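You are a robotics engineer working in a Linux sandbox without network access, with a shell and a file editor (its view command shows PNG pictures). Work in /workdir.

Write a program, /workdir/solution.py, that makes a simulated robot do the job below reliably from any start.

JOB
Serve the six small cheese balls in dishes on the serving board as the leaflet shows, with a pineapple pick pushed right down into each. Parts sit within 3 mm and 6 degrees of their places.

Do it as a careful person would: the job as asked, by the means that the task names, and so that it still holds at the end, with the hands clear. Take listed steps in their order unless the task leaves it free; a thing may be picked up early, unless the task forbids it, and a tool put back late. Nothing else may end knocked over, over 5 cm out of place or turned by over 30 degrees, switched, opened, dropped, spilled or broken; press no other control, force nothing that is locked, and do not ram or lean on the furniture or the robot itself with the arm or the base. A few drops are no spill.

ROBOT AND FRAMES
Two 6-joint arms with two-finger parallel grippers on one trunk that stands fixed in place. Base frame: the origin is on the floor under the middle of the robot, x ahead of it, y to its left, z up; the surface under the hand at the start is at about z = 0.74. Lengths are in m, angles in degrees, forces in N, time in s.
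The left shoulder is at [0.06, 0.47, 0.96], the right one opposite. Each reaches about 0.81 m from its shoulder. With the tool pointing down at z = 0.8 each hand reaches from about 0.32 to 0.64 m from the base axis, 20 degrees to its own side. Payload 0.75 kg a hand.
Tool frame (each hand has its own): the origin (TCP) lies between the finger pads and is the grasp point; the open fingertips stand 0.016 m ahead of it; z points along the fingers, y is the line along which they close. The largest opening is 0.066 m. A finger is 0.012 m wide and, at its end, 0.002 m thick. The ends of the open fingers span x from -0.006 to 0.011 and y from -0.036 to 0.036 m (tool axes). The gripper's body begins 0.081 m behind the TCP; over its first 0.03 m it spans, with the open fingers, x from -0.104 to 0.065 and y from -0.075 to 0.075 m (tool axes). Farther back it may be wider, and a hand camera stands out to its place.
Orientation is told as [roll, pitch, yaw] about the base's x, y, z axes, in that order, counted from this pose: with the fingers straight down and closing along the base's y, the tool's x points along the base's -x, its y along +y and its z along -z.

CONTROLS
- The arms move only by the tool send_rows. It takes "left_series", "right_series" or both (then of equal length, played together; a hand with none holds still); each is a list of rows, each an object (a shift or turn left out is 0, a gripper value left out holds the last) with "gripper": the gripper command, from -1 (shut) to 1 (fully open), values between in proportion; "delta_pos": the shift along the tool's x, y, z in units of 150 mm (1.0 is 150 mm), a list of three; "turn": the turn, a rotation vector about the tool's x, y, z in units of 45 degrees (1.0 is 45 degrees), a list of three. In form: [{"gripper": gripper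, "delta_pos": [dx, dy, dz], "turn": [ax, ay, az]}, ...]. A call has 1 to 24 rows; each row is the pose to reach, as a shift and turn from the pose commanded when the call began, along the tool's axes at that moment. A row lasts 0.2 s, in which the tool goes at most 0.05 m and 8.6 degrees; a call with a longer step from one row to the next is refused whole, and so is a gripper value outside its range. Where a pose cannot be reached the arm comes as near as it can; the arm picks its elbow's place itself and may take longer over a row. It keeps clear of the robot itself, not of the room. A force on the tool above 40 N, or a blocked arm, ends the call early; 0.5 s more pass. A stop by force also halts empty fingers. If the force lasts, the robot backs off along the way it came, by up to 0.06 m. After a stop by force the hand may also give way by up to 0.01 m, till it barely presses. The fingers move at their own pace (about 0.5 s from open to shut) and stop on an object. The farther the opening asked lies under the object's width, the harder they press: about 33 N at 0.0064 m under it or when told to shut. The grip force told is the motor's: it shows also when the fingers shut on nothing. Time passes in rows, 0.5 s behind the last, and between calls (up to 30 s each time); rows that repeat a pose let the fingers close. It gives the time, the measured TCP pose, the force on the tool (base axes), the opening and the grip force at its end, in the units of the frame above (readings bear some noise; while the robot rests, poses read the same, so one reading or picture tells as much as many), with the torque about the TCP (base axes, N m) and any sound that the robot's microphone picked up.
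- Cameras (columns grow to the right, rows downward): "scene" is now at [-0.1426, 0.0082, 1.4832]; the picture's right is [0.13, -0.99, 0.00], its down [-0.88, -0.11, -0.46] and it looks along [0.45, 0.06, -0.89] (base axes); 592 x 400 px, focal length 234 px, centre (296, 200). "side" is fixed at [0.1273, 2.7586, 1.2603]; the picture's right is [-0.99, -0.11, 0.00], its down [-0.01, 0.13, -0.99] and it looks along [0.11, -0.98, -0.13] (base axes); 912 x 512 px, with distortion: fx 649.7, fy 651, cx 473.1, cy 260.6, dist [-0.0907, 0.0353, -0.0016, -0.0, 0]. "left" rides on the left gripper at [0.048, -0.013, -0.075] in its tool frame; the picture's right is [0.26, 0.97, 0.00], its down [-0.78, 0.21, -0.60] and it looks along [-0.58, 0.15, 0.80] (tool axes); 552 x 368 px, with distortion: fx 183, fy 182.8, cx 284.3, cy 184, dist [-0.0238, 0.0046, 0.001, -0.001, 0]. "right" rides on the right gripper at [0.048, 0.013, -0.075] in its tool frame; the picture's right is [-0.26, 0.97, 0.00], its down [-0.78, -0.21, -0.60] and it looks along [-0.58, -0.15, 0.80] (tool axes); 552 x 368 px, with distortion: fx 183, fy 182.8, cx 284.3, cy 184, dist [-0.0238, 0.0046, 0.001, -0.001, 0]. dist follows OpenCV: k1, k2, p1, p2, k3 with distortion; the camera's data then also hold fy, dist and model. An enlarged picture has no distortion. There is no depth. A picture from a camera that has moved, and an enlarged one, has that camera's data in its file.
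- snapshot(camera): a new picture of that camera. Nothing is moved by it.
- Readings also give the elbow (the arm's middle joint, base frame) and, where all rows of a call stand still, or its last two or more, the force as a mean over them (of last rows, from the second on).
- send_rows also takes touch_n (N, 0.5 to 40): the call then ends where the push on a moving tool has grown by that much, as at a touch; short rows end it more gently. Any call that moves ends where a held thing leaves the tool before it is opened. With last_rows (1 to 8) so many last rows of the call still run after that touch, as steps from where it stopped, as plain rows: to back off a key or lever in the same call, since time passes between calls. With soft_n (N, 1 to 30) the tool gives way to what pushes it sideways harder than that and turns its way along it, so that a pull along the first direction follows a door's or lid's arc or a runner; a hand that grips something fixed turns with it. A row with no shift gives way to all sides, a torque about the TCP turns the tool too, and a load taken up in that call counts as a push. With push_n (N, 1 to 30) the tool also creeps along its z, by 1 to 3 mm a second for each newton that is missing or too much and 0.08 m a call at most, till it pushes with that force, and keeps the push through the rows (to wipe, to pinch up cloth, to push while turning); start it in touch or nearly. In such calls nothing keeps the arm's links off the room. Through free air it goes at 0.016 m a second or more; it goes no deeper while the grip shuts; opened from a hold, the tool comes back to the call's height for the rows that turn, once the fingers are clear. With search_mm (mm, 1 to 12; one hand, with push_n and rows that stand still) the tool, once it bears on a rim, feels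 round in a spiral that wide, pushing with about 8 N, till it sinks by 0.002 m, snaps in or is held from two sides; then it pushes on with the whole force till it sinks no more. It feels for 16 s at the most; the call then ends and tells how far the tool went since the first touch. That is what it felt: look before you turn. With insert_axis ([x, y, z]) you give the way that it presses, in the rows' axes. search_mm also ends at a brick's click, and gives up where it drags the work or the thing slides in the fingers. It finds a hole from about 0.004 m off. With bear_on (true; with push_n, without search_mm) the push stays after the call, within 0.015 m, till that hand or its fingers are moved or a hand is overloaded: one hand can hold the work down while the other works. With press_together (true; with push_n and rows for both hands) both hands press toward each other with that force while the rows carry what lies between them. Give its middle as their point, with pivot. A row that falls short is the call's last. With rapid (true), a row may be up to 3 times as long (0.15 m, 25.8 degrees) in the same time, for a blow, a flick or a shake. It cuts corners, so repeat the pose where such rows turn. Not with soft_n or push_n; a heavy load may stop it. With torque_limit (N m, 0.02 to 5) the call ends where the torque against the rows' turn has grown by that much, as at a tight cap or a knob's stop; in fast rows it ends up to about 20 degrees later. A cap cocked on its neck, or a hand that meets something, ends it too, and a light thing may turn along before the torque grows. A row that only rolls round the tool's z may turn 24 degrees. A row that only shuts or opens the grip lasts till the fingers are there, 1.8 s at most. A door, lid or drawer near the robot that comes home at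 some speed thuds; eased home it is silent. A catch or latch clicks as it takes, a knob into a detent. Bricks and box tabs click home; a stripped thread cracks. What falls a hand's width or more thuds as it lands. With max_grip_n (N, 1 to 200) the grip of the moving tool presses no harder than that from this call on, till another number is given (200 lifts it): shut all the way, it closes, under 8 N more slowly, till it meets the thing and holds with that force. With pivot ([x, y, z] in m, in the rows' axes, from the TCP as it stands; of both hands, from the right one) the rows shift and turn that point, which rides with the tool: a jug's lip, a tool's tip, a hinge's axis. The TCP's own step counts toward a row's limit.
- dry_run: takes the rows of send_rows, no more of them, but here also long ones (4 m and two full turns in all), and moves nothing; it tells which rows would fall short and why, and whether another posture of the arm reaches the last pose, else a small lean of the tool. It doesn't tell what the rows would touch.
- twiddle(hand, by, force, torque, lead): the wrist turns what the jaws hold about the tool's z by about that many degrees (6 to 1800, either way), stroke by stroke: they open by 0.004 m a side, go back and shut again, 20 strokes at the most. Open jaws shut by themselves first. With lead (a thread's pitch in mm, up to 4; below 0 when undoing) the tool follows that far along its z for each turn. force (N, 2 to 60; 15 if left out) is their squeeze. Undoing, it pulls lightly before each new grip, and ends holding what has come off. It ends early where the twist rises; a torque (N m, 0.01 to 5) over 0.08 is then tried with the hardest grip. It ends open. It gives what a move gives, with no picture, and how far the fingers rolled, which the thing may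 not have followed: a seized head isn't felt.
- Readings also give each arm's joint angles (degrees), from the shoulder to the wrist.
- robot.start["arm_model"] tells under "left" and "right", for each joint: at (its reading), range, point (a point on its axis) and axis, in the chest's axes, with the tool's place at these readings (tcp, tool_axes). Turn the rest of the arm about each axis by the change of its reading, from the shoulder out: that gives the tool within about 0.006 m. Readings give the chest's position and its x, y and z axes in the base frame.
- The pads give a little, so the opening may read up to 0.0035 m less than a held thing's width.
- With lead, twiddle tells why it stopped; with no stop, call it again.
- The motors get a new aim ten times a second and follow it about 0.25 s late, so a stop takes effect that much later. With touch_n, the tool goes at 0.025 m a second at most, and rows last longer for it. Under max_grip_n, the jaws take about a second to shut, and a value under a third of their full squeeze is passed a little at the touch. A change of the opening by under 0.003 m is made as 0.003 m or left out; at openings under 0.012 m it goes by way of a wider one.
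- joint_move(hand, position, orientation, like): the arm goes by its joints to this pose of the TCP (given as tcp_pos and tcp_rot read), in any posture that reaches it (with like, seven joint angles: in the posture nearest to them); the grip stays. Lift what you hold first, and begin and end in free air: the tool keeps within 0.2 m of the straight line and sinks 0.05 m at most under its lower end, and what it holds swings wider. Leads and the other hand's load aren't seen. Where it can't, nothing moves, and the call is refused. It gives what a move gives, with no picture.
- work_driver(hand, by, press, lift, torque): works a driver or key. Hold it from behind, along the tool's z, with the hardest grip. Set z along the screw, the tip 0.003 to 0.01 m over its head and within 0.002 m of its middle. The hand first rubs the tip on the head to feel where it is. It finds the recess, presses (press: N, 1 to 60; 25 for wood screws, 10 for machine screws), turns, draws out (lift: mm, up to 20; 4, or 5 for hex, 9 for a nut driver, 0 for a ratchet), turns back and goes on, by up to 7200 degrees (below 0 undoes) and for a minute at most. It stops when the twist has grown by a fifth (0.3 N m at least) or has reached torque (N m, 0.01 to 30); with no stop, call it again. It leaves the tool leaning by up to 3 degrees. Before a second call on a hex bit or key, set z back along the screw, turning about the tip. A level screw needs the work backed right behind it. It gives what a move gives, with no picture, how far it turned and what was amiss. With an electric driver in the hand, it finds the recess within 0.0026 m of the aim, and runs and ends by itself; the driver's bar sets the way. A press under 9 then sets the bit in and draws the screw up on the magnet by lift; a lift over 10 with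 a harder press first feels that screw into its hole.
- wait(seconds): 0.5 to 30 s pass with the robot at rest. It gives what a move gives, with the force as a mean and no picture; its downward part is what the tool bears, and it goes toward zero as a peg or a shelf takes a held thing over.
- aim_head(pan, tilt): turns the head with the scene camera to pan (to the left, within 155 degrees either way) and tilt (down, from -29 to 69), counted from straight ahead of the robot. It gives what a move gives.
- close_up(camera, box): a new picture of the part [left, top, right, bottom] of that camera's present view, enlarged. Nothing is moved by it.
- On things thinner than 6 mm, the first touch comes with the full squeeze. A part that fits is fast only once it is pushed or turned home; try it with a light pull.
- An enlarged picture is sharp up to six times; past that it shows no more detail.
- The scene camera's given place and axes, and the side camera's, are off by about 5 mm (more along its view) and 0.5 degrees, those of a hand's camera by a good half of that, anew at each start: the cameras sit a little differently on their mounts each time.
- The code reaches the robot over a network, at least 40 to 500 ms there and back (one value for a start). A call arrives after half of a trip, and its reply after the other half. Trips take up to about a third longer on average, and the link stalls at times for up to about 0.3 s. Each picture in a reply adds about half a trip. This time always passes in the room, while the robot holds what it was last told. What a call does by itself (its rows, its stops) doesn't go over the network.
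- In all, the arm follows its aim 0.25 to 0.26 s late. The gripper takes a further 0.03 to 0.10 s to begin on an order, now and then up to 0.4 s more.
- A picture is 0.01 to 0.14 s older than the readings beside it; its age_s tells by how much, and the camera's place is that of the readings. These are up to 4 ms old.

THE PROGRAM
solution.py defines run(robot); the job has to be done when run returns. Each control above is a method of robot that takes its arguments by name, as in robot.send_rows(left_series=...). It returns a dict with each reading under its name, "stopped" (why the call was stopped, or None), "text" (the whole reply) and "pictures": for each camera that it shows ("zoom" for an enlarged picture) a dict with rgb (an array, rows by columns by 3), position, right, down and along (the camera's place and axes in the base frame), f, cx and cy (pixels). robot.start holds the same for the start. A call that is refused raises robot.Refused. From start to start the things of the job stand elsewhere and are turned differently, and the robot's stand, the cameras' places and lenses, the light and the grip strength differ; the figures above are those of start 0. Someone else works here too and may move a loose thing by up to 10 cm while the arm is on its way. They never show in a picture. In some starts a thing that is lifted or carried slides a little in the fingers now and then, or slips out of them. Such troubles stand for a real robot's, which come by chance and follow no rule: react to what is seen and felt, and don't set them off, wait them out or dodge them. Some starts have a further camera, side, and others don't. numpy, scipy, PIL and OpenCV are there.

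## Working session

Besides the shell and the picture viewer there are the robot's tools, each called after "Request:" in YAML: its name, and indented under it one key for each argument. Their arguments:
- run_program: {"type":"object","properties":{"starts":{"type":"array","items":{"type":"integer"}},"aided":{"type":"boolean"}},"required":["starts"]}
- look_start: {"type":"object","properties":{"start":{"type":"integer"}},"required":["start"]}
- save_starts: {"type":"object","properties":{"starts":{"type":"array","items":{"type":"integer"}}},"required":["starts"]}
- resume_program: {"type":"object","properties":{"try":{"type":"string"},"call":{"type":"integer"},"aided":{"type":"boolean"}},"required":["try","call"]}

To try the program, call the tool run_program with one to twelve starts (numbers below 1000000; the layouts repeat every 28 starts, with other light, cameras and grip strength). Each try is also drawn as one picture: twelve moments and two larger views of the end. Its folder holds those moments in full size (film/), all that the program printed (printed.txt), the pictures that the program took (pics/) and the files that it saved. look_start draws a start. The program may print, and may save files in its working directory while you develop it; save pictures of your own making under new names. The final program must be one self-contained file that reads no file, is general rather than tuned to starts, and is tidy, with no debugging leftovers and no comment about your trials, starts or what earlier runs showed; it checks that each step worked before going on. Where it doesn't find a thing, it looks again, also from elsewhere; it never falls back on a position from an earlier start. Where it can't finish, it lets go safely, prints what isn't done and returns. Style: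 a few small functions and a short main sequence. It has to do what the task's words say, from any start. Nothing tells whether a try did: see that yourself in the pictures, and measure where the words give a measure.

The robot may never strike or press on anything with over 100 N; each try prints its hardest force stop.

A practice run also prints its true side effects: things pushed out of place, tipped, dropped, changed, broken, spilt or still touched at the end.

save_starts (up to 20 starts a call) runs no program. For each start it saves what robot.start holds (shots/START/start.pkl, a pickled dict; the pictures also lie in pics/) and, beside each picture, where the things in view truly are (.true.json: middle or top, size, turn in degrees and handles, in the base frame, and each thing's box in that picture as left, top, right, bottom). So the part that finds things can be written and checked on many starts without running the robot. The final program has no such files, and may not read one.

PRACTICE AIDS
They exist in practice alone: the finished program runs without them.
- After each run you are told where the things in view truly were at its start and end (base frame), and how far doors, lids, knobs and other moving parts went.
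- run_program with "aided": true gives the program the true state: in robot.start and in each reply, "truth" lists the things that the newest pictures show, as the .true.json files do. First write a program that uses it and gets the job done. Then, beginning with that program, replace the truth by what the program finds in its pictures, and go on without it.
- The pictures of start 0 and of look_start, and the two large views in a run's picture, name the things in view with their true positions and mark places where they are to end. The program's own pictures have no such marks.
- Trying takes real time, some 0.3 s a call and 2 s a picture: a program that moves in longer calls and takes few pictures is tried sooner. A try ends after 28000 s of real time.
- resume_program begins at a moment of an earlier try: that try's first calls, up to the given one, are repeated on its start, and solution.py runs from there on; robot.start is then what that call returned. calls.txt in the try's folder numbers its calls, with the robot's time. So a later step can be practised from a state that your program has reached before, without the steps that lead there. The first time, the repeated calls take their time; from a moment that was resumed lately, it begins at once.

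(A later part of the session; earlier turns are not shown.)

```bash
cd /workdir; sed -n 330,800p dev/main.py
```

```text
def locate_turned(view, shape, guess, shifts, turns):
    """Takes a turn against the guess for real only if it fits clearly better."""
    plain = locate(view, shape, guess, leeway(*shifts))
    turned = locate(view, shape, plain, leeway(*np.multiply(shifts, 0.7), turns=turns), 0.001)
    return turned if turned.quality > plain.quality + 0.03 else plain


def lying_pick(view, cherry, depth, sag):
    """The likeliest pose of a fallen pick whose cherry shows at that place, give or take a depth and a slope."""
    fits = []
    for axes in euler("ZY", np.arange(0, 360, 30) * DEGREE, np.pi / 2):
        lever, ray = -CHERRY_UP * axes[:, 2], (cherry - view.eye) / norm(cherry - view.eye)
        spread = np.r_[leeway(0.003 * X, 0.003 * Y, depth * ray),
                       swings(lever, [20 * DEGREE * Z, sag * axes[:, 1], sag * axes[:, 2]])]
        fits.append(locate(view, PICK.shape, Fit(cherry + lever, axes), spread, 0.0012, 1))
    return max(fits, key=lambda fit: fit.quality)


def tipped_dish(view, middle, likely=Z):
    """The pose of a dish that shows about there, turned any way; in doubt, the one that opens the likely way."""
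    ray, fits = (middle - view.eye) / norm(middle - view.eye), []
    for axes in tipping(sphere(1, 40) + 1e-6):
        lever = DISH.foot / 2 * axes[:, 2]
        spread = np.r_[leeway(0.02 * X, 0.02 * Y, 0.012 * ray), swings(lever, 20 * DEGREE * axes.T[:2])]
        fits.append(locate(view, [RIM, BOWL], Fit(middle + lever, axes), spread, 0.002, 2))

    def merit(fit):
        floor = view.support(*view.trace([FLOOR], fit.place, fit.axes, 40), 1.0) * (fit.axes[:, 2] @ ray < -0.7)
        return fit.quality + 0.15 * floor - 0.05 * norm(fit.axes[:, 2] - likely)
    return max(fits, key=merit)


def ball_axes(view, centre, before=LEVEL):
    """How a ball lies, by its grey hole; if that does not show though the top does, it faces away."""
    toward = (view.eye - centre) / norm(view.eye - centre)
    ups = np.array([up for up in sphere(1, 4000) if up @ toward > 0.35])
    disc = np.r_[HOLE.cloud[::3] * [0.7, 0.7, 1], HOLE.cloud[::6] * [0.3, 0.3, 1]]
    logs = np.log(sample(view.rgb, view.pixels(centre + disc @ tipping(ups).transpose(0, 2, 1))) + 20)
    grey = np.sort(logs[..., 2] - logs[..., :2].max(-1))[:, :len(disc) // 2].mean(1)
    grey += 0.12 * (ups @ before[:, 2] > np.cos(FALLEN)) - np.median(grey)
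    shown = grey.max() > 0.36
    if not sample(view.clear, view.pixels(centre + disc)).all() or not shown and tilt(before) > FALLEN:
        return before
    return fall(tipping(ups[grey.argmax()] if shown else -toward, 80 * DEGREE))


def table_cells(view, spacing, height):
    """A lattice of the places on the table that show in a view."""
    cells = lattice(np.arange(0.16, 0.9, spacing), np.arange(-0.594, 0.6, spacing), [height])
    return cells[(sample(view.clear, view.pixels(cells)) > 0) & (view.depth(cells) > 0.05)]


def spot(view, piece, height, least):
    """All places on the table where the piece shows at that height, the clearest first."""
    view, fits = view.suited_to(piece), []
    spread, grain = leeway(0.021 * X, 0.021 * Y), 0.0015 if piece is CHERRY else 0.002
    for place in table_cells(view, 0.036, height):
        moves, scores, reach = search(view, [piece], Fit(place, LEVEL), spread, grain, 24)
        if scores[0] > 0.7 * least:
            fits.append(refine(view, [piece], Fit(place, LEVEL), spread, moves[0], reach))
    return distinct([fit for fit in fits if fit.quality > least], 0.9 * np.ptp(piece.cloud[:, 0]))


def pale_spots(view):
    """The places on the table that are much paler than what lies round them, the clearest first."""
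    cells = table_cells(view, 0.008, BOARD_TOP)
    pallor = view.clear * np.log((view.rgb[..., 2] + 5)**2 / (view.rgb[..., 0] + 5))
    inside, outside = (sample(pallor, view.pixels(cells[:, None] + ring(r, 0) @ view.axes.T)) for r in (0.009, 0.037))
    gains = inside.mean(1) - np.maximum(np.quantile(outside, 0.85, axis=1), np.median(inside))
    return distinct([Fit(cell, LEVEL, gain) for cell, gain in zip(cells, gains) if gain > 0.4], 0.04)


def distinct(fits, apart):
    kept = []
    for fit in sorted(fits, key=lambda fit: -fit.quality):
        if all(norm(fit.place - other.place) > apart for other in kept):
            kept.append(fit)
    return kept


def colours(view, centre, radius):
    """The logarithms of the colours that a round body shows."""
    disc = np.vstack([ring(share * radius, 0) for share in (0.25, 0.45, 0.65)]) @ view.axes.T
    return np.log(sample(view.rgb, view.pixels(centre + disc)) + 5)


def name_of(view, kind, fit):
    """What the colours at a pose say it is; None if it is no part of that kind."""
    logs = colours(view, fit.place + (-DISH.foot / 2, 0, CHERRY_UP)[kind.layer] * fit.axes[:, 2], kind.width / 2)
    red, green, blue = np.median(logs, axis=0)
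    if kind is DISH:
        return "dish" if red - blue < 0.5 and green > 4 else None
    if kind is PICK:
        return "pick" if red - green > 0.7 else None
    if red - green < -0.05 and green - blue > 0.3:
        return "chive ball"
    if red - green > 0.75:
        return "paprika ball"
    return "pecan ball" if red - blue > 0.35 and logs[:, 1].std() > 0.15 else None


def handle_vote(view, board):
    """Above nil if the picture shows the handle at the board's head rather than at its foot."""
    sides = lattice(np.linspace(0.13, 0.17, 15), [-0.0175, 0.0175], [0]) @ board.axes.T
    tangents = np.tile(1e-4 * board.axes[:, 0], (len(sides), 1))
    head, foot = (view.support(board.place + way * sides, tangents, 0 * tangents, 1.5) for way in (1, -1))
    return head - foot


def find_board(view, dished):
    """Tries the board round the clearest recesses and dishes, at every heading."""
    seeds = spot(view, RECESS, BOARD_TOP, 0.6)[:5]
    if dished:
        seeds += [Fit(fit.place * [1, 1, 0] + BOARD_TOP * Z, LEVEL) for fit in spot(view, RIM, DISH.seated, 0.4)[:8]]
    shape, best = board_shape(dished), Fit(None, None, 0.0)
    for seed in seeds:
        for seat in SEATS:
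            shifted = [piece._replace(cloud=piece.cloud - seat) for piece in shape]
            fit = locate(view, shifted, seed, leeway(0.002 * X, 0.002 * Y, turns=[np.pi * Z]), 0.002, 1)
            if fit.quality > best.quality:
                best = Fit(fit.place - fit.axes @ seat, fit.axes, fit.quality)
    return best


# ---------------------------------------------------------------- the arms

SHOULDERS = {"left": np.array([0.06, 0.47, 0.96]), "right": np.array([0.06, -0.47, 0.96])}
UPPER, FORE, HAND, TIP = np.hypot(0.3, 0.06), 0.3, 0.2, np.array([0.002, 0, 0.017])
DOWN, WRIST_TO_TOOL = np.diag([-1.0, 1, -1]), np.array([[0, 0, 1.0], [0, 1, 0], [-1, 0, 0]])
# How far each joint stays off its aim under a unit load, when it has turned backward and forward.
LAGS = DEGREE * np.array([[0.17, 1.77, 0.70, 0.17, 0.25, 0.14], [-0.18, 0.28, 0.07, -0.16, -0.12, -0.15]])
SAG = LAGS.mean(0)
GIVE = DEGREE * np.array([0.25, 0.33, 0.3, 0.6, 0.6, 0.6])  # how far each joint yields to one newton metre
ERROR_SIZES = np.r_[DEGREE * np.array([1, 1, 1, 3, 3, 3, 0.5, 0.5, 0.5]), 0.015, 0.015, 0.005]


def attitude(yaw, lean):
    """The hand's axes with the fingers leaning out of the vertical toward yaw."""
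    return euler("ZY", yaw, -lean) @ DOWN


def forward(q):
    """The TCP, from the shoulder, and the hand's axes at these joint angles."""
    upper, fore = euler("ZY", q[0], q[1]), euler("ZY", q[0], q[1] + q[2])
    axes = fore @ euler("XYX", *q[3:]) @ WRIST_TO_TOOL
    return UPPER * upper[:, 0] + FORE * fore[:, 0] + HAND * axes[:, 2], axes


def burden(q):
    """The load on each joint."""
    fore = np.cos(q[1] + q[2])
    return np.array([1, np.cos(q[1]) + 0.55 * fore, 0.25 + fore, 1, 1, 1])


def arm_angles(place, point):
    """Swing, lift and elbow that bring a point, given in the forearm's frame, to a place."""
    (x, y, z), (ahead, aside, up) = place.T, point.T
    out, length = np.sqrt(np.maximum(x**2 + y**2 - aside**2, 1e-6)), np.hypot(ahead, up)
    bend = np.arccos(np.clip((out**2 + z**2 - UPPER**2 - length**2) / (2 * UPPER * length), -1, 1))
    lift = -np.arctan2(z, out) - np.arctan2(length * np.sin(bend), UPPER + length * np.cos(bend))
    return np.stack([np.arctan2(y, x) - np.arctan2(aside, out), lift, bend + np.arctan2(up, ahead)], -1)


def inverse(place, axes):
    q = arm_angles(place - HAND * axes[..., 2], FORE * X)
    wrist = np.swapaxes(euler("ZY", q[..., 0], q[..., 1] + q[..., 2]), -1, -2) @ axes @ WRIST_TO_TOOL.T
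    return np.concatenate([q, Rotation.from_matrix(wrist).as_euler("XYX")], -1)


class Arm:
    """One arm, moved by where its fingertips truly are, with its joints' sag and friction made up for."""

    def __init__(self, robot, side, on_snap):
        self.robot, self.side, self.shoulder, self.on_snap = robot, side, SHOULDERS[side], on_snap
        self.errors = np.zeros(12)  # joint offsets, turn of the camera, shift against the head camera
        self.aim, self.parked = None, False
        self.load = self.lean = self.source = None  # the held part in the hand's frame, its upright lean, its origin
        self.note(robot.start)
        self.lens = View(robot.start["pictures"][side])
        place, axes = forward(self.q)
        self.mount = axes.T @ (self.lens.eye - self.shoulder - place), axes.T @ self.lens.axes
        self.eye = self.mount[0] - TIP

    def pose(self, q, errors):
        place, axes = forward(q + errors[:6])
        return self.shoulder + errors[9:] + place + axes @ TIP, axes

    def camera(self, q, errors):
        place, axes = self.pose(q, errors)
        axes = axes @ turn(errors[6:9])
        return place + axes @ self.eye, axes @ self.mount[1]

    def joints(self, place, axes):
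        return inverse(place - axes @ TIP - self.shoulder - self.errors[9:], axes) - self.errors[:6]

    def settle(self, tcp, axes):
        self.q = inverse(tcp - self.shoulder, axes)
        self.place, self.axes = self.pose(self.q, self.errors)

    def note(self, reply):
        self.width = reply[self.side + "_grip_width"]
        self.settle(np.array(reply[self.side + "_tcp_pos"]),
                    euler("xyz", *np.radians(reply[self.side + "_tcp_rot"])) @ DOWN)

    def look(self, points=None, mask=True):
        """A picture, enlarged to these points, with the fingers masked out."""
        self.lens.eye, self.lens.axes = self.camera(self.q, self.errors)
        box = [0, 0, *self.lens.rgb.shape[1::-1]] if points is None else self.lens.box(points)
        view = View(self.robot.close_up(camera=self.side, box=box)["pictures"]["zoom"])
        axes = view.axes @ self.mount[1].T
        self.settle(view.eye - axes @ self.mount[0], axes)
        view.eye, view.axes = self.camera(self.q, self.errors)
        return view.without([self.place + piece.cloud @ self.axes.T for piece in fingers(self.width, 0.075) if mask])

    def send(self, aims, width=None, **options):
        place, axes = self.aim
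        moves = np.array([np.r_[axes.T @ (p - place) / 0.15, turn_of(axes.T @ a) / (45 * DEGREE)] for p, a in aims])
        shares = np.linspace(0, 1, int(norm(moves[0]) / 0.18) + 2)[1:-1]  # a long first row is split up
        rows = [{"delta_pos": move[:3], "turn": move[3:]} for move in np.r_[np.outer(shares, moves[0]), moves].tolist()]
        if width:
            rows[0]["gripper"] = min(width / 0.033 - 1, 1)
        reply = self.robot.send_rows(**{self.side + "_series": rows}, **options)
        self.note(reply)
        self.aim = aims[-1]
        if "snap" in (reply.get("heard") or ""):
            self.on_snap(self.place)
        if self.load and ("left the tool" in (reply["stopped"] or "") or self.width < self.load.kind.width - 0.005):
            self.load, reply["stopped"] = None, reply["stopped"] or "the part has slipped out"
        if reply["stopped"] or "out of reach" in reply["text"]:
            self.aim = forward(self.q - SAG * burden(self.q))
            raise Trouble(reply["stopped"] or "the hand cannot go there")

    def grip(self, width, **options):
        self.send([self.aim], width, **options)

    def let_go(self, width):
        self.load = None
        self.grip(width)
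        self.rise(self.place[2] + 0.045)

    def path(self, place, axes, count):
        """Joint angles along the straight line to a pose; the wrist's joints turn evenly, so it never locks."""
        t = np.linspace(0, 1, count + 1)[:, None]
        share, offsets = t * t * (3 - 2 * t), self.errors[:6]
        wrist = (self.q + offsets + share * (self.joints(place, axes) - self.q))[:, 3:]
        tips = FORE * X + euler("XYX", *wrist.T) @ WRIST_TO_TOOL @ (HAND * Z + TIP)
        places = self.place + share * (place - self.place) - self.shoulder - self.errors[9:]
        return np.c_[arm_angles(places, tips), wrist] - offsets

    def step(self, place, axes, pace=0.025):
        """One move, each joint aimed ahead by its lag."""
        attitudes = Rotation.from_matrix([forward(q)[1] for q in self.path(place, axes, 20)])
        spin = 20 * (attitudes[:-1].inv() * attitudes[1:]).magnitude().max()
        path = self.path(place, axes, int(max(1.5 * norm(place - self.place) / pace, spin / 0.09)) + 1)
        rates = np.diff(path, axis=0)
        moving = np.abs(rates).sum(0) > DEGREE * np.array([0.025, 0.03, 0.04, 0.1, 0.1, 0.1])
        lags = np.where(moving, np.where(rates > 0, LAGS[1], LAGS[0]), SAG)
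        rows = [*zip(path, np.r_[lags[:1], lags]), *[(path[-1], lags[-1])] * 2, (path[-1], SAG)]
        aims = [forward(q - lag * burden(q)) for q, lag in rows]
        self.parked = False
        for first in range(0, len(aims), 19):
            self.send(aims[first:first + 19])

    def press(self, place, axes, force):
        """Bears straight down at a pose with that force; aiming lower would also push sideways."""
        q = self.joints(place, axes)
        sinks = np.array([place[2] - self.pose(q + 1e-4 * unit, self.errors)[0][2] for unit in np.eye(6)]) / 1e-4
        lags = np.where(np.abs(sinks) > 0.03, np.where(sinks > 0, LAGS[1], LAGS[0]), SAG) * burden(q)
        self.send([forward(q - lags + GIVE * sinks * force * share) for share in (0.6, 0.7, 0.8, 0.9, 1, 1)])

    def go(self, place, axes, within=0.003, tries=4, pace=0.025):
        """Moves until the readings are within that distance of the place."""
        lead = np.zeros(3)
        for _ in range(tries):
            aligned = norm(turn_of(self.axes.T @ axes)) < DEGREE
            if aligned and norm((place - self.place) * [1, 1, 0.7]) < within:
                return
            self.step(place + lead, self.axes if aligned else axes, pace)
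            lead = np.clip(lead + 0.4 * (place - self.place), -0.003, 0.003)
        if norm(place - self.place) > 2 * within + 0.004:
            raise Trouble("the hand does not get there")

    def rise(self, height):
        if self.place[2] < height - 0.005:
            self.step(self.place + (height - self.place[2]) * Z, self.axes, pace=0.015)

    def travel(self, place, axes, height):
        """Up to the height, across, and down to the place."""
        if norm((place - self.place)[:2]) > 0.03:
            self.rise(height)
            self.step(np.r_[place[:2], max(height, place[2])], axes)
        self.go(place, axes, within=0.004)

    def park(self):
        if self.parked:
            return
        place = self.shoulder + [0.24, 0, 0.09]
        if self.aim is not None:
            self.rise(0.88)
            self.step(place, attitude(0, 0))
        self.note(self.robot.joint_move(hand=self.side, position=place.tolist(), orientation=[0, 0, 0],
                                        like=[0, -20, 0, 115, 0, 80, 0]))
        self.aim, self.parked = (place - self.shoulder, attitude(0, 0)), True

    def find_fingertips(self):
        """Learns where the camera sits against the fingers."""
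        shape = fingers(self.width, 0.03)
        around = self.place + lattice([-0.015, 0.015], [-0.055, 0.055], [-0.02, 0.01]) @ self.axes.T
        fit = locate(self.look(around, mask=False), shape, Fit(self.place, self.axes), leeway(*0.011 * LEVEL), 0.0012)
        if fit.quality > 0.6:
            self.eye = self.eye - self.axes.T @ (fit.place - self.place)
        return fit.quality > 0.6

    def learn(self, sightings, board):
        """Solves for the arm's errors from the board's poses in the camera's frame."""
        def misfit(scaled):
            rows = [scaled]
            for q, place, axes in sightings:
                eye, frame = self.camera(q, scaled * ERROR_SIZES)
                rows += [(eye + frame @ place - board.place) / 0.0007,
                         turn_of(frame @ axes @ board.axes.T) / (0.25 * DEGREE)]
            return np.concatenate(rows)
        result = least_squares(misfit, self.errors / ERROR_SIZES, loss="soft_l1", f_scale=2)
        self.errors = result.x * ERROR_SIZES
        self.place, self.axes = self.pose(self.q, self.errors)
        return np.abs(result.fun[12:]).reshape(-1, 6).max(1)


# ---------------------------------------------------------------- choosing postures

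LEANS, ALL_LEANS = DEGREE * np.arange(-50, 51, 5), DEGREE * np.arange(-130, 131, 10)
STEEP = -32 * DEGREE  # a pick held at a lean below this is only set into its ball, at any yaw, and then taken anew
LOWEST = DEGREE * np.array([-110, -170, 17, -135, 12, -160])
HIGHEST = DEGREE * np.array([110, -10, 158, 135, 115, 160])
EASY = DEGREE * np.array([10, 5, 28, 60, 15, 40])
GRIPPER = np.r_[lattice(np.linspace(-0.106, 0.063, 5), np.linspace(-0.075, 0.075, 7), [-0.098, -0.128]),
                lattice([-0.035, 0.035], [-0.035, 0.035], [-0.217]), lattice([0], [-0.04, 0.04], [0])]
ROBOT_FRONT, ROBOT_TOP = 0.183, 0.895
SKEW = 0.2  # the slope of a dish's rim from one finger to the other at which it can no longer be held
HOPELESS = 100
MOST_MOVES, MOST_TROUBLES = 90, 8  # in all; in a row
Move = namedtuple("Move", "cost arm part lean seat goal")


def barrier(margin, easy):
    """A cost that is nil while the margin is easy and hopeless once it is gone."""
    return 3 * np.clip(1 - margin / easy, 0, None)**2 + HOPELESS * (margin < 0)


class Job:
    def __init__(self, robot):
        self.robot, self.arms = robot, [Arm(robot, side, self.note_snap) for side in SHOULDERS]
        self.board = self.leaflet = self.lens = None
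        self.handle_votes = 0.0
        self.layers = [0] * len(SEATS)  # how many parts are checked and done on each seat
        self.dishes = SEATS.copy()  # where they stand on the board, within the play of their recesses
        self.parts = []  # the other parts as last seen, the surest first
        self.checks, self.absences, self.snapped = Counter(), Counter(), set()
        self.mistaken, self.vacated = [], []  # places where no part was after all; places that parts have left
        self.troubles, self.goal = 0, None
        self.chance = np.random.default_rng(0)

    def seat(self, index, kind):
        return (self.board.place + self.board.axes @ SEATS[index]) * [1, 1, 0] + kind.seated * Z

    def seat_under(self, place, within=0.012):
        return next((k for k in range(len(SEATS)) if norm((self.seat(k, DISH) - place)[:2]) < within), None)

    def origin(self, part):
        """The seat on which a part is the next layer, if any."""
        seat = self.seat_under(part.place)
        return seat if seat is not None and self.layers[seat] == part.kind.layer else None

    def off_board(self, places):
        """How far these places are outside the board and its handle."""
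        local = ((places - self.board.place) @ self.board.axes)[..., :2]
        slab, handle = np.abs(local) - [0.125, 0.08], np.abs(local - [0.125, 0]) - [0.06, 0.0175]
        return np.minimum(slab.max(-1), handle.max(-1))

    def on_board(self, place):
        return self.off_board(place) < 0.005

    def note_snap(self, place):
        self.snapped |= {self.seat_under(place)} - {None}

    def standing(self):
        """The kind and place of every part that is known to stand somewhere."""
        done = [(kind, self.seat(k, kind)) for k, count in enumerate(self.layers) for kind in LAYERS[:count]]
        return done + [(part.kind, part.place) for part in self.parts]

    def strain(self, arm, places, axes):
        """How awkward these hand poses are for the joints, and how near they bring the gripper to anything."""
        q = arm.joints(places, axes)
        cost = barrier(np.minimum(q - LOWEST, HIGHEST - q), EASY).sum(1)
        points = places[:, None] + GRIPPER @ axes.transpose(0, 2, 1)
        front = np.maximum(points[:, :-2, 0] - arm.errors[9] - ROBOT_FRONT, points[:, :-2, 2] - ROBOT_TOP)
        ahead, aside, up = np.moveaxis((points - self.leaflet.place) @ self.leaflet.axes, -1, 0)
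        leaflet = np.maximum(0.36 * up - ahead, np.abs(aside) - 0.21)
        cost += barrier(front.min(1), 0.015) + barrier(leaflet.min(1) + 0.01, 0.045)
        gaps = points[:, :-2, 2] - BOARD_TOP
        for kind, place in self.standing():
            near = norm(points[:, :-2, :2] - place[:2], axis=-1) < kind.width / 2 + 0.02
            gaps = np.where(near, np.minimum(gaps, points[:, :-2, 2] - place[2] - kind.top), gaps)
        return cost + barrier(gaps.min(1) - 0.004, 0.02)

    def crowding(self, kind, place, ends):
        """How near these fingertips, round a part at that place, come to other parts and to the board's side."""
        gaps = [norm((ends - other)[..., :2], axis=-1) - neighbour.width / 2
                for neighbour, other in self.standing() if norm((other - place)[:2]) > 0.02]
        gap = np.min(gaps + [self.off_board(ends) + self.on_board(place)], axis=(0, 2))
        return 8 * np.clip(1 - gap / 0.012, 0, 1)

    def postures(self, arm, kind, place, axes, leans=LEANS, putting=False):
        """For each lean that it has once the part is upright, the cost and the axes of the best hand to hold it."""
        outward = np.arctan2(*(place - arm.shoulder)[1::-1])
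        lean, count = lattice(leans, np.arange(-18, 18)).T
        yaw = 10 * DEGREE * count + twist(turn(outward * Z), fall(axes).T @ axes)
        hands = fall(axes) @ attitude(outward + yaw, lean)
        tips = place + kind.bite * hands[..., 2]
        high = arm.joints(tips * [1, 1, 0] + kind.travel * Z, hands)
        cost = self.strain(arm, tips, hands) + barrier(np.minimum(high - LOWEST, HIGHEST - high), EASY / 2).sum(1)
        cost += HOPELESS * ((kind is PICK) & (count % 9 > 0) & ~(putting & (lean < STEEP)))
        cost += self.crowding(kind, place, tips[:, None] + kind.opening / 2 * hands[:, None, :, 1] * [[-1], [1]])
        cost += barrier(0.3 - np.abs(hands[:, 2, 1]), 0.3) + 0.5 * yaw**2
        cost += (kind is DISH) * barrier(SKEW - 0.05 - np.abs(hands[..., 1] @ axes[:, 2]), 0.12)
        cost += ((np.arctan2(-hands[:, 2, 0], -hands[:, 2, 2]) / DEGREE - 22) / (12 if kind is PICK else 20))**2
        cost = (cost + self.chance.random(len(cost)) * min(self.troubles, 3)).reshape(len(leans), -1)
        return cost.min(1), hands.reshape(*cost.shape, 3, 3)[np.arange(len(leans)), cost.argmin(1)]

    def holder(self):
        return next((arm for arm in self.arms if arm.load), None)

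    def moves(self, kind, parts, waiting):
        """For each waiting seat that can be served, the best move: straight there or by way of another seat."""
        holder, taken = self.holder(), {self.seat_under(part.place) for part in self.parts}
        free = [k for k, count in enumerate(self.layers) if count == kind.layer and k not in taken]
        staying = self.snapped | {k for k, layer in self.checks if layer == kind.layer}
        puts = {(arm, k): self.postures(arm, kind, self.seat(k, kind), self.board.axes, putting=True)[0]
                for arm in self.arms for k in set(free) | set(waiting)}
        if holder:
            takes = [(holder, holder.load, None, np.where(LEANS == holder.lean, 0, HOPELESS))]
        else:
            takes = [(arm, part, self.origin(part), self.postures(arm, kind, part.place, part.axes)[0])
                     for arm in self.arms for part in parts]

        def options(goal):
            detours = {via: 2 + min((puts[arm, via] + puts[arm, goal]).min() for arm in self.arms)
                       for via in free if goal in free}
            for seat, further in {**detours, goal: 0}.items():
                for arm, part, origin, cost in takes:
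                    if origin == seat or seat in free and origin not in staying:
                        costs = cost + puts[arm, seat] + further
                        yield Move(costs.min(), arm, part, LEANS[costs.argmin()], seat, goal)

        best = [min(options(goal), key=lambda move: move.cost, default=None) for goal in waiting]
        return sorted((move for move in best if move and move.cost < HOPELESS), key=lambda move: move.cost)

    def choose(self, kind, parts, waiting):
        """A fallen part goes first, to its easiest seat; then the seat that was begun, or else the hardest one."""
        fallen = [part for part in parts if tilt(part.axes) > FALLEN and not self.holder()]
        moves = self.moves(kind, fallen, waiting)[:1] if fallen else self.moves(kind, parts, waiting)
        return next((move for move in moves if move.goal == self.goal), moves[-1] if moves else None)

    def shifts(self, part):
        """The ways to lay a part on a vacated place: cost, arm, lean, and the part's turn and place there."""
        kind, others = part.kind, [place for _, place in self.standing() if place is not part.place]
        for arm in self.arms:
            costs, hands = self.postures(arm, kind, part.place, part.axes, ALL_LEANS)
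            for place in np.reshape(self.vacated, (-1, 3)) + kind.width / 2 * Z:
                if costs.min() < HOPELESS and all(norm((place - other)[:2]) > 0.06 for other in others):
                    for spin in turn(np.arange(0, 360, 30)[:, None] * DEGREE * Z):
```

```bash
cd /workdir; sed -n 800,1360p dev/main.py
```

```text
                    for spin in turn(np.arange(0, 360, 30)[:, None] * DEGREE * Z):
                        laying = self.strain(arm, place[None], spin @ hands[None, costs.argmin()])[0]
                        if laying < HOPELESS:
                            onward = [self.postures(one, kind, place, spin @ part.axes)[0] for one in self.arms]
                            yield costs.min() + laying + np.min(onward), arm, ALL_LEANS[costs.argmin()], spin, place

    # ------------------------------------------------------------ finding things

    def park(self, but=None):
        for arm in self.arms:
            if arm is not but:
                arm.park()

    def head_view(self, *points):
        return View(self.robot.close_up(camera="scene", box=self.lens.box(np.array(points)))["pictures"]["zoom"])

    def table_view(self, y):
        return self.head_view([0.19, y, TABLE], [0.84, y, TABLE])

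    def hand_views(self):
        """Pictures from high up, of what the robot's own front hides from its head."""
        for x, y, lean in ((0.3, 0.3, -25), (0.33, 0.08, -10), (0.5, 0.25, 5)):
            for arm in self.arms:
                self.park(but=arm)
                place = np.array([x, y * np.sign(arm.shoulder[1]), 0.97])
                arm.travel(place, attitude(np.arctan2(*(place - arm.shoulder)[1::-1]) / 2, lean * DEGREE), 0.97)
                yield arm.look()

    def dished(self):
        return [k for k, count in enumerate(self.layers) if count]

    def find_board(self):
        self.park()
        for y in (0.03, 0.2, -0.15):
            view = self.table_view(y)
            fit = find_board(view, self.dished())
            if fit.quality > 0.4:
                ahead = fit.axes[:, 0] @ self.board.axes[:, 0] if self.board else handle_vote(view, fit)
                self.board = fit if ahead > 0 else about_face(fit)
                return
        raise Trouble("the board is not found")

    def find_dishes(self):
        """Tells by the board's outline how the dishes stand in their recesses, and if another has fallen into one."""
        self.find_board()
        view = self.head_view(*self.board.place + ring(0.19, 0))
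        view = view.without([body(kind, place) for kind, place in self.standing() if kind is not DISH])
        spread = leeway(0.004 * X, 0.004 * Y, 0.02 * (self.board.place - view.eye), turns=[2 * DEGREE * Z])
        dishes = [body(DISH, self.seat(k, DISH)) for k in self.dished()]
        board = locate(view.without(dishes, 0.003), [SLAB, HANDLE], self.board, spread)
        for k in self.dished():
            guess = Fit(board.place + board.axes @ SEATS[k] + RIM_UP * Z, LEVEL)
            fit = locate(view, DISH.shape, guess, leeway(0.004 * X, 0.004 * Y))
            self.dishes[k] = SEATS[k] + (min(fit.quality, board.quality) > 0.5) * (fit.place - guess.place) @ board.axes
            if self.layers[k] == 1 and fit.quality < 0.8:
                upper = locate(view, DISH.shape, Fit(guess.place + NESTED, LEVEL),
                               leeway(0.003 * X, 0.003 * Y, turns=15 * DEGREE * LEVEL[:2]))
                if upper.quality > max(fit.quality + 0.15, 0.75):
                    self.parts.append(Part("dish", DISH, self.seat(k, DISH) + NESTED, LEVEL))

    def poses(self, view, kind, fit):
        """The poses that a part which shows like that may have: on a seat, where it is kept, or where it fell."""
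        raised = view.at_height(fit.place, kind.seated)
        if kind is not PICK:
            return [fit._replace(place=raised) if self.on_board(raised) else fit]
        low, high = (view.at_height(fit.place + CHERRY_UP * Z, floor + PICK.width / 2) for floor in (TABLE, BOARD_TOP))
        lying = [lying_pick(view, cherry, 0.001, DEGREE) for cherry in ([high] if self.on_board(high) else [low, high])]
        poses = [pose._replace(quality=pose.quality - doubt) for pose, doubt in zip(lying, (0.08, 0.2))]
        seated = self.seat_under(raised) is not None
        if seated or not self.on_board(fit.place):
            spread = leeway(0.001 * X, 0.001 * Y, turns=[45 * DEGREE * Z])
            poses.append(locate(view, PICK.shape, Fit(raised, LEVEL) if seated else fit, spread, 0.0005))
        return poses

    def foreign(self, kind, place):
        """Whether what seems to be at that place is printed on the leaflet, or is food beyond the work place."""
        ahead, aside, _ = (place - self.leaflet.place) @ self.leaflet.axes
        return ahead > 0 and abs(aside) < 0.22 + 0.2 * ahead or kind is not DISH and abs(place[1]) > 0.555

    def credit(self, fit):
        return fit.quality - 0.25 * sum(norm(fit.place - place) < 0.01 for place in self.mistaken)

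    def parts_in(self, view, kind):
        """The parts of a kind that show in a view and are not done yet."""
        for seen in spot(view, kind.shape[0], kind.loose, (0.6, 0.58, 0.33)[kind.layer]):
            name = name_of(view, kind, seen)
            seat = self.seat_under(view.at_height(seen.place, kind.seated), 0.025 if kind is BALL else 0.012)
            if name and not self.foreign(kind, seen.place) and (seat is None or self.layers[seat] == kind.layer):
                fit = max(self.poses(view, kind, seen), key=self.credit)
                if (self.credit(fit) if seat is None else fit.quality) > 0.35:
                    yield Part(name, kind, fit.place, fit.axes, self.credit(fit))

    def tipped_dishes_in(self, view):
        """The dishes in a view that lean on something."""
        view = view.without([body(kind, place) for kind, place in self.standing()], 0.004)
        spots = [fit.place for fit in pale_spots(view) if not self.foreign(DISH, fit.place)]
        for fit in (tipped_dish(view, place) for place in spots[:3]):
            if self.credit(fit) > 0.65 and name_of(view, DISH, fit):
                yield Part("dish", DISH, fit.place, fit.axes, self.credit(fit))

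    def knows(self, name):
        return self.holder() or any(part.name == name for part in self.parts)

    def survey(self, name, kind):
        """Finds the board and the parts afresh; if none shows, looks with the hands as well."""
        def add(view):
            for part in self.parts_in(view, kind):
                if all(norm((part.place - other.place)[:2]) > 0.028 for other in self.parts):
                    self.parts.append(part)
            if kind is DISH and len(self.dished()) + len(self.parts) + bool(self.holder()) < len(SEATS):
                self.parts += self.tipped_dishes_in(view)
            self.parts.sort(key=lambda part: -part.quality)
            return self.knows(name)

        self.parts = []
        self.find_dishes()
        if not [add(self.table_view(y)) for y in (0.33, -0.28)][-1] and not any(map(add, self.hand_views())):
            self.mistaken = []
            raise Trouble(f"no {name} is found")

    # ------------------------------------------------------------ calibration

    def sight_board(self, arm, yaw, lean, height):
        """Looks at the board from one attitude; gives the joint angles and the board's pose before the camera."""
        toward = (self.board.place - arm.shoulder) * [1, 1, 0]
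        axes = attitude(np.arctan2(toward[1], toward[0]) + yaw, lean)
        places = self.board.place + height * Z - np.linspace(0, 0.4, 21)[:, None] * toward
        costs = self.strain(arm, places, np.tile(axes, (len(places), 1, 1))) + np.linspace(0, 6, 21)
        if costs.min() > HOPELESS:
            return None
        arm.travel(places[costs.argmin()], axes, BOARD_TOP + 0.11)
        view = arm.look()
        spread = np.r_[swings(self.board.place - view.eye, 7 * DEGREE * LEVEL), leeway(*0.012 * LEVEL)]
        fit = locate(view, board_shape(), self.board, spread, 0.003)
        if fit.quality > 0.35:
            self.handle_votes += handle_vote(view, fit)
            return arm.q, view.axes.T @ (fit.place - view.eye), view.axes.T @ fit.axes

    def calibrate(self, arm):
        self.park(but=arm)
        sightings, fingertips_found = [], False
        for yaw, lean, height in ((0, 25, 0.16), (-50, 20, 0.11), (50, 20, 0.11), (0, 30, 0.07), (-25, 5, 0.08),
                                  (70, 30, 0.08), (-70, 30, 0.08), (25, 10, 0.12), (0, 15, 0.14)):
            sighting = self.sight_board(arm, yaw * DEGREE, lean * DEGREE, height)
            fingertips_found = fingertips_found or arm.find_fingertips()
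            if sighting:
                sightings.append(sighting)
                if (arm.learn(sightings, self.board) < 4).sum() >= 6 and fingertips_found:
                    return
        raise Trouble("the pictures of the board do not agree")

    def prepare(self):
        self.park()
        self.robot.aim_head(pan=0, tilt=50)
        self.lens = View(self.robot.close_up(camera="scene", box=[0, 0, 592, 400])["pictures"]["zoom"])
        self.leaflet = locate(self.lens, [LEAFLET], Fit(np.array([0.67, 0.02, TABLE]), LEVEL),
                              leeway(0.15 * X, 0.1 * Y, turns=[12 * DEGREE * Z]), 0.008)
        for _ in range(5):
            try:
                self.find_board()
                before = self.board
                for arm in self.arms:
                    arm.errors = np.zeros(12)
                    self.calibrate(arm)
                self.find_board()
                if norm(self.board.place - before.place) < 0.002:
                    self.board = self.board if self.handle_votes > 0 else about_face(self.board)
                    return True
            except (Trouble, self.robot.Refused) as trouble:
                print("calibration:", trouble)
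        return False

    # ------------------------------------------------------------ measuring from close by

    def held_bodies(self, arm):
        load = arm.load
        return [body(load.kind, arm.place + arm.axes @ load.place, arm.axes @ load.axes)] if load else []

    def measure_board(self, arm):
        view = arm.look().without(self.held_bodies(arm), 0.004)
        spread = leeway(0.008 * X, 0.008 * Y, 0.003 * Z, turns=DEGREE * np.diag([0.7, 0.7, 2]))
        dished = self.dished() + [self.seat_under(part.place) for part in self.parts if part.kind is DISH]
        level = Fit(self.board.place * [1, 1, 0] + BOARD_TOP * Z, turn(heading(self.board.axes) * Z))
        fit = locate(view, board_shape(dished, self.dishes), level, spread, 0.0015)
        if fit.quality < 0.3:
            raise Trouble("the board is no longer where it was")
        self.board = fit

    def measure_stack(self, view, seat, count, lifted=0.0005):
        """The seat and the lowest count parts on it, each measured against the one below."""
        stack, sunk = [Fit(self.board.place + self.board.axes @ SEATS[seat], self.board.axes)], BOARD_TOP
        for kind in [DISH, SPIKED] if count == len(LAYERS) and seat in self.snapped else LAYERS[:count]:
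            base, sunk = stack[-1].place - sunk * Z, kind.seated
            guess = Fit(base + kind.seated * Z, turn(heading(self.board.axes) * Z))
            above = [body(upper, base + upper.seated * Z) for upper in LAYERS[kind.layer + 1:count]]
            clear = view.without(above, 0.003)
            if kind is DISH:
                fit = locate_turned(clear, kind.shape, guess, 0.005 * LEVEL, 15 * DEGREE * LEVEL[:2])
            else:
                shifts = np.diag([0.002, 0.002, 0.01] if kind is PICK else [0.006, 0.006, lifted])
                spread = leeway(*shifts, turns=[] if kind is BALL else DEGREE * np.diag([5, 5, 15]))
                clear = clear.without([ring(0.0243, stack[1].place)], 0.0008, False)
                fit = locate(clear, kind.shape, guess, spread)
            if kind is PICK:
                fit = locate_turned(clear, kind.shape, fit, 0.002 * LEVEL, [45 * DEGREE * Z])
            if fit.quality < 0.3:
                self.absences[seat] += 1
                if self.absences[seat] > 1:
                    self.reopen(seat, kind.layer)
                raise Trouble("a part does not show on its seat")
            stack.append(fit)
        if count and self.layers[seat]:  # the rim of a seated dish tells the board's height best
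            stack[0] = stack[0]._replace(place=view.at_height(stack[0].place, stack[1].place[2] - RIM_UP))
        return stack

    def look_at(self, arm, seat, kind):
        return arm.look(np.r_[self.seat(seat, kind) + sphere(0.03, 40), self.seat(seat, DISH) + sphere(0.036, 40)])

    def measure_seat(self, arm, seat, kind, axes=LEVEL):
        """The stack on a seat, up to the part of this kind, which had those axes before."""
        self.measure_board(arm)
        view = self.look_at(arm, seat, kind)
        *stack, top = self.measure_stack(view, seat, kind.layer + 1)
        return stack + [top._replace(axes=ball_axes(view, top.place, axes)) if kind is BALL else top]

    def measure_load(self, arm, view):
        """Measures the held part, which may have slid in the fingers."""
        load, (x, y, z) = arm.load, arm.axes.T
        guess = Fit(arm.place + arm.axes @ load.place, arm.axes @ load.axes)
        shifts, turns = [0.007 * x, 0.0015 * y, 0.007 * z], [15 * DEGREE * y, 5 * DEGREE * np.cross(y, Z)]
        if load.kind is BALL:
            fit = locate(view, BALL.shape, guess, leeway(*shifts))
        else:
            fit = locate_turned(view, load.kind.shape, guess, shifts, turns)
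        if fit.quality < 0.25:
            raise Trouble("the part does not show between the fingers")
        arm.load = load._replace(place=arm.axes.T @ (fit.place - arm.place), axes=arm.axes.T @ fit.axes)
        return fit

    def measure_part(self, arm, part):
        """Measures a part that is not in a dish."""
        kind, shifts = part.kind, np.diag([0.003, 0.003, 0.005])
        if self.on_board(part.place):
            self.measure_board(arm)
        view = arm.look(part.place + sphere(kind.width / 2 + 0.025, 40))
        guess = part if kind is PICK else Fit(part.place, LEVEL)
        fit = locate(view, kind.shape[:1], guess, leeway(0.016 * X, 0.016 * Y, 0.008 * Z), 0.0015)
        if kind is DISH:
            fit = locate_turned(view, DISH.shape, fit, shifts, 20 * DEGREE * LEVEL[:2])
            if fit.quality < 0.9 or max(tilt(fit.axes), tilt(part.axes)) > 6 * DEGREE:
                fit = tipped_dish(view, part.place - DISH.foot / 2 * part.axes[:, 2], part.axes[:, 2])
        elif kind is BALL:
            fit = locate(view, BALL.shape, fit, leeway(*shifts))
            fit = fit._replace(axes=ball_axes(view, fit.place, part.axes))
        elif tilt(part.axes) > FALLEN:
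            fit = lying_pick(view, fit.place + CHERRY_UP * fit.axes[:, 2], 0.01, 20 * DEGREE)
        else:
            fit = locate(view, PICK.shape, fit, leeway(*shifts, turns=DEGREE * np.diag([3, 3, 45])))
        if fit.quality < (0.55, 0.35, 0.5)[kind.layer] or kind is not PICK and name_of(view, kind, fit) != part.name:
            raise Trouble(f"the {part.name} is not where it was seen")
        return fit

    def misfit(self, arm, seat, kind):
        """How far the part on a seat is from sitting well, as a share of what is allowed."""
< truncated 49 characters >t, kind)
        aside = max(norm((part.place - fit.place)[:2]) for fit in stack[:2])
        high = part.place[2] - home_of(kind, stack)[2]
        askew = max(tilt(part.axes), (kind is PICK) * abs(twist(part.axes, self.board.axes)))
        unclear = (kind is DISH) * 2 * (1 - part.quality)
        return max(aside / (0.0045 if kind is DISH else 0.003), high / 0.004, askew / (6 * DEGREE), unclear)

    # ------------------------------------------------------------ handling

    def hover(self, arm, kind, place, axes, lean, height):
        """Brings the hand over a place, in the best posture with this lean."""
        (cost,), (hand,) = self.postures(arm, kind, place, axes, [lean], putting=bool(arm.load))
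        if cost > HOPELESS:
            raise Trouble("the place is out of reach")
        self.park(but=arm)
        arm.travel(place + kind.bite * hand[:, 2] + height * Z, hand, kind.travel)
        return hand

    def examine(self, arm, part, lean):
        """Measures a part from above, with open fingers; gives it, last, with the stack under it."""
        seat = self.seat_under(part.place)
        self.hover(arm, part.kind, part.place, part.axes, lean, 0.06)
        arm.grip(part.kind.opening)
        self.mistaken.append(part.place)
        if seat is None or part.kind is DISH:
            stack = [self.measure_part(arm, part)]
        else:
            stack = self.measure_seat(arm, seat, part.kind, part.axes)
        self.mistaken.pop()
        return stack

    def revise(self, arm, part, seen):
        """Notes a part that lies otherwise than thought, so that its move is planned anew; tells if it does."""
        skew = part.kind is DISH and abs(seen.axes[:, 2] @ arm.axes[:, 1]) > SKEW
        otherwise = skew or seen.axes[:, 2] @ part.axes[:, 2] < np.cos(FALLEN)
        if otherwise:
            others = [other for other in self.parts if other is not part]
            self.parts = [part._replace(place=seen.place, axes=seen.axes)] + others
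            self.troubles += part.kind is DISH
        return otherwise

    def above_floor(self, kind, tips, hand):
        """These fingertips, raised as far as the board or a dish's rim under them asks."""
        ends = tips + np.outer([-1, 1], (kind.opening / 2 + 0.002) * hand[:, 1])
        rim = any(norm((self.seat(k, DISH) - ends)[:, :2], axis=1).min() < 0.03 for k in self.dished())
        raised = self.on_board(tips) or tips[2] > BOARD_TOP - 0.006 and self.on_board(ends).any()
        floor = self.board.place[2] + 0.0015 + 0.01 * rim if raised else TABLE + 0.002
        return np.r_[tips[:2], max(tips[2], floor + 0.005 * norm(hand[:2, 2]))]

    def grasp(self, arm, part, seen):
        """Closes the fingers on a part that has been measured; gives its pose between them."""
        kind, hand, fallen = part.kind, fall(part.axes).T @ arm.axes, fall(seen.axes)
        hand = fallen @ turn((kind is PICK) * twist(hand @ DOWN, fallen.T @ seen.axes) * Z) @ hand
        tips = self.above_floor(kind, seen.place + kind.bite * hand[:, 2], hand)
        arm.go(tips + (kind.top + 0.014) * Z, hand, within=0.002)
        arm.go(tips, hand, within=0.0012, tries=3, pace=0.012)
        arm.grip(0.001, max_grip_n=kind.squeeze)
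        if abs(arm.width - kind.width + 0.001) > 0.0035:
            self.mistaken.append(part.place)
            raise Trouble(f"the fingers missed the {part.name}")
        across, tipped = arm.axes[:, 1], fall(seen.axes, 6 * DEGREE)
        return Fit(seen.place - across * ((seen.place - arm.place) @ across),
                   tipped @ turn(heading(tipped.T @ arm.axes @ DOWN) * Z))

    def lift(self, arm, part, held, lean):
        self.parts = [other for other in self.parts if other is not part]
        arm.load = part._replace(place=arm.axes.T @ (held.place - arm.place), axes=arm.axes.T @ held.axes)
        arm.lean, arm.source = lean, (arm.place, arm.axes)
        if part.kind is not PICK and tilt(held.axes) < FALLEN and not self.on_board(held.place):
            self.vacated.append(held.place - part.kind.foot * Z)
        arm.rise(arm.place[2] + part.kind.foot + 0.01)

    def aim(self, arm, seat):
        """Holds the load upright and square over a seat; gives it, last, with the stack under it."""
        kind = arm.load.kind
        square, height = kind is PICK and arm.lean > STEEP, kind.travel - kind.seated + 0.005
        hand = self.hover(arm, kind, self.seat(seat, kind), self.board.axes, arm.lean, height)
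        self.measure_board(arm)
        goal = self.seat(seat, kind)
        for _ in range(3):
            arm.go(goal + 0.04 * Z - hand @ arm.load.place, hand)
            view = arm.look(np.r_[goal + sphere(0.036, 40) - 0.015 * kind.layer * Z, arm.place + sphere(0.033, 40)])
            held = self.measure_load(arm, view)
            spin = np.cross(held.axes[:, 2], Z) + square * twist(held.axes, self.board.axes) * Z
            if norm(spin) < 3 * DEGREE:
                break
            hand = turn(spin) @ arm.axes
        view = view.without(self.held_bodies(arm))
        stack = self.measure_stack(view, seat, kind.layer)
        if tilt(ball_axes(view, stack[-1].place) if kind is PICK else stack[-1].axes) > 8 * DEGREE:
            self.reopen(seat, kind.layer - 1)
            raise Trouble("the part below has tipped")
        return stack + [held]

    def insert(self, arm, seat, tips, hand):
        """Lowers the point of the held pick into the hole of the ball."""
        before = arm.load
        arm.step(tips - 0.016 * Z, hand, pace=0.006)
        self.measure_load(arm, self.look_at(arm, seat, PICK))
        slid = norm(arm.load.place - before.place - PICK.foot * (arm.load.axes - before.axes)[:, 2])
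        if arm.place[2] > tips[2] - 0.011 or slid > 0.006:
            raise Trouble("the pick misses the hole")
        arm.load = None

    def put(self, arm, seat, final):
        """Lowers the held part onto a seat; a pick is pushed home only on its final one."""
        part, (*stack, held) = arm.load, self.aim(arm, seat)
        kind, hand, offset = part.kind, arm.axes, held.place - arm.place
        home = home_of(kind, stack)
        mouth = np.r_[stack[-1].place[:2], home[2]] if kind is PICK else home
        start = mouth + (kind.entry - kind.foot) * Z + kind.foot * held.axes[:, 2] - offset
        arm.go(start, hand, within=0.0016 if kind is BALL else 0.0011, tries=5, pace=0.012)
        if kind is PICK:
            self.insert(arm, seat, start, hand)
        if final:
            self.finish(arm, kind, seat, stack, home - offset, hand)
        else:
            arm.go(mouth - offset + 0.002 * Z, hand, within=0.0015, pace=0.006)
        arm.let_go(kind.release)
        self.parts.insert(0, part._replace(place=self.seat(seat, kind), axes=turn(heading(held.axes) * Z)))

    def push_home(self, arm, seat, tips, hand):
        """Pushes the pick in the fingers down, harder and harder, until it snaps into the ball."""
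        arm.go(tips + 0.002 * Z, hand, within=0.0012, tries=2, pace=0.006)
        for force in (3, 6, 10, 15, 20, 25):
            if seat in self.snapped or arm.place[2] < tips[2] - 0.004:
                break
            if 2 * force > PICK.squeeze:
                arm.grip(0.001, max_grip_n=2 * force)
            arm.press(tips + 0.001 * Z, hand, force)
        arm.step(tips + 0.001 * Z, hand, pace=0.006)

    def finish(self, arm, kind, seat, stack, tips, hand):
        """Brings the part in the fingers home; a ball, with its pick or without, is centred just clear of its dish."""
        if kind is PICK and seat not in self.snapped:
            self.push_home(arm, seat, tips, hand)
        centring = kind is BALL or seat in self.snapped
        arm.go(self.above_floor(DISH, tips + 0.001 * (1 + centring) * Z, hand), hand, within=0.0014, pace=0.006)
        for _ in range(6 * centring):
            _, dish, top = self.measure_stack(self.look_at(arm, seat, kind), seat, kind.layer + 1, lifted=0.004)
            ball = top.place - (kind is PICK) * CUBE_UP * top.axes[:, 2]
            miss = home_of(BALL, stack) - stack[1].place + dish.place + 0.0022 * Z - ball
            if norm(miss * [1, 1, 0.4]) < 0.0009:
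                break
            arm.go(arm.place + miss, hand, within=0.0009, tries=3, pace=0.006)

    def adjust(self, arm, kind, seat, stack, held):
        """Sets the ball or the pick in the fingers right without lifting it off its seat."""
        spin = turn((kind is PICK) * twist(held.axes, self.board.axes) * Z)
        self.finish(arm, kind, seat, stack, home_of(kind, stack) - spin @ (held.place - arm.place), spin @ arm.axes)
        arm.let_go(kind.release)

    def put_back(self, arm):
        """Returns the held part to where it was taken from."""
        kind, (place, axes) = arm.load.kind, arm.source
        self.park(but=arm)
        arm.travel(place + 0.03 * Z, axes, kind.travel)
        arm.go(place + 0.028 * Z, axes, within=0.001)
        arm.step(place + 0.002 * Z, axes, pace=0.006)
        arm.let_go(kind.opening)
        self.parts = []

    def shift(self, part):
        """Lays a part that no hand can bring to a seat from where it lies on a better place, better turned."""
        cost, *way = min(self.shifts(part), key=lambda way: way[0], default=[HOPELESS])
        if cost >= HOPELESS or part.kind is PICK and tilt(part.axes) < FALLEN:
            self.mistaken.append(part.place)
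            raise Trouble(f"no hand can bring the {part.name} to its seat")
        arm, lean, spin, place = way
        seen = self.examine(arm, part, lean)[-1]
        if self.revise(arm, part, seen):
            return
        held = self.grasp(arm, part, seen)
        there = place + spin @ (arm.place - held.place), spin @ arm.axes
        self.lift(arm, part, held, lean)
        arm.source, self.troubles = there, self.troubles + 1
        self.put_back(arm)

    # ------------------------------------------------------------ the course of the job

    def check(self, arm, seat, kind):
        """Counts the part on a seat as done if it sits well; the more it took, the less is asked."""
        misfit = self.misfit(arm, seat, kind)
        self.checks[seat, kind.layer] += 1
        tries = self.checks[seat, kind.layer]
        if misfit < min(0.65 + 0.05 * tries, 1) and (kind is not PICK or seat in self.snapped or tries > 2):
            self.layers[seat], self.troubles, self.absences[seat], self.goal = kind.layer + 1, 0, 0, None
            self.parts = [other for other in self.parts if self.seat_under(other.place) != seat]

    def reopen(self, seat, layer):
        """Counts the parts on a seat from this layer up as not done."""
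        self.layers[seat], self.absences[seat] = min(self.layers[seat], max(layer, 0)), 0

    def next_step(self):
        """The first step of the leaflet that is not done, with its open seats."""
        for name, kind, seats in STEPS:
            waiting = [seat for seat in seats if self.layers[seat] == kind.layer]
            if waiting:
                return name, kind, waiting

    def advance(self, name, kind, waiting):
        """Makes one move toward finishing a step."""
        if self.holder() and self.holder().load.name != name:
            self.put_back(self.holder())
        if not self.parts or not self.knows(name):
            self.survey(name, kind)
        parts = [part for part in self.parts if part.name == name][:len(waiting)]
        move = self.choose(kind, parts, waiting)
        if move:
            self.play(move)
        elif self.holder():
            self.put_back(self.holder())
        else:
            self.shift(max(parts, key=lambda part: tilt(part.axes)))

    def play(self, move):
        """Takes a part, seats it and checks it."""
        _, arm, part, lean, seat, self.goal = move
        kind = part.kind
        if not arm.load:
            *stack, seen = self.examine(arm, part, lean)
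            if self.revise(arm, part, seen):
                return
            held = self.grasp(arm, part, seen)
            turned = kind is PICK and seat not in self.snapped and abs(twist(seen.axes, self.board.axes)) > FALLEN
            if stack and self.seat_under(part.place) == seat and tilt(seen.axes) < FALLEN and not turned:
                self.adjust(arm, kind, seat, stack, held)
            else:
                self.lift(arm, part, held, lean)
        final = seat == self.goal and (kind is not PICK or lean > STEEP)
        if arm.load:
            self.put(arm, seat, final)
        if final:
            self.check(arm, seat, kind)

    def inspect(self, seat):
        """Looks at a finished seat once more; it is done only if it still sits well."""
        place = self.seat(seat, PICK)
        costs = {arm: self.postures(arm, PICK, place, self.board.axes)[0] + 3 * arm.parked for arm in self.arms}
        arm = min(costs, key=lambda arm: costs[arm].min())
        self.reopen(seat, PICK.layer)
        self.hover(arm, PICK, place, self.board.axes, LEANS[costs[arm].argmin()], 0.055)
        if self.misfit(arm, seat, PICK) < 0.77:
            self.layers[seat] = len(LAYERS)

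    def recover(self):
        """Gets the hands clear after a trouble; a part that keeps giving trouble is put back."""
        self.troubles, self.parts = self.troubles + 1, []
        for arm in self.arms:
            if arm.load and self.troubles % 3 == 0:
                self.put_back(arm)
            elif not arm.load and not arm.parked:
                arm.let_go(arm.width + 0.007)
        self.park()

    def attempt(self, action, *arguments):
        try:
            action(*arguments)
        except (Trouble, self.robot.Refused) as trouble:
            print("Trouble:", trouble)
            with suppress(Trouble, self.robot.Refused):
                self.recover()

    def serve(self):
        for _ in range(MOST_MOVES):
            step = self.next_step()
            if step and self.troubles <= MOST_TROUBLES:
                self.attempt(self.advance, *step)

    def review(self):
        """Goes over the finished board, where a dish may have shifted in its recess; tells if that left work to do."""
        if self.next_step():
            return False
        self.attempt(self.find_dishes)
        for seat in np.argsort([self.seat(k, DISH)[1] for k in range(len(SEATS))]):
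            self.attempt(self.inspect, seat)
        return bool(self.next_step())

    def leave(self):
        """Ends with empty hands, out of the way."""
        if self.holder():
            self.attempt(self.put_back, self.holder())
        self.attempt(self.park)


def run(robot):
    job = Job(robot)
    if job.prepare():
        job.serve()
        for _ in range(3):
            if not job.review():
                break
            job.serve()
    job.leave()
    step = job.next_step()
    print(f"Not done: {step[0]} on {len(step[2])} seats, and what follows." if step else "All six are served.")
```

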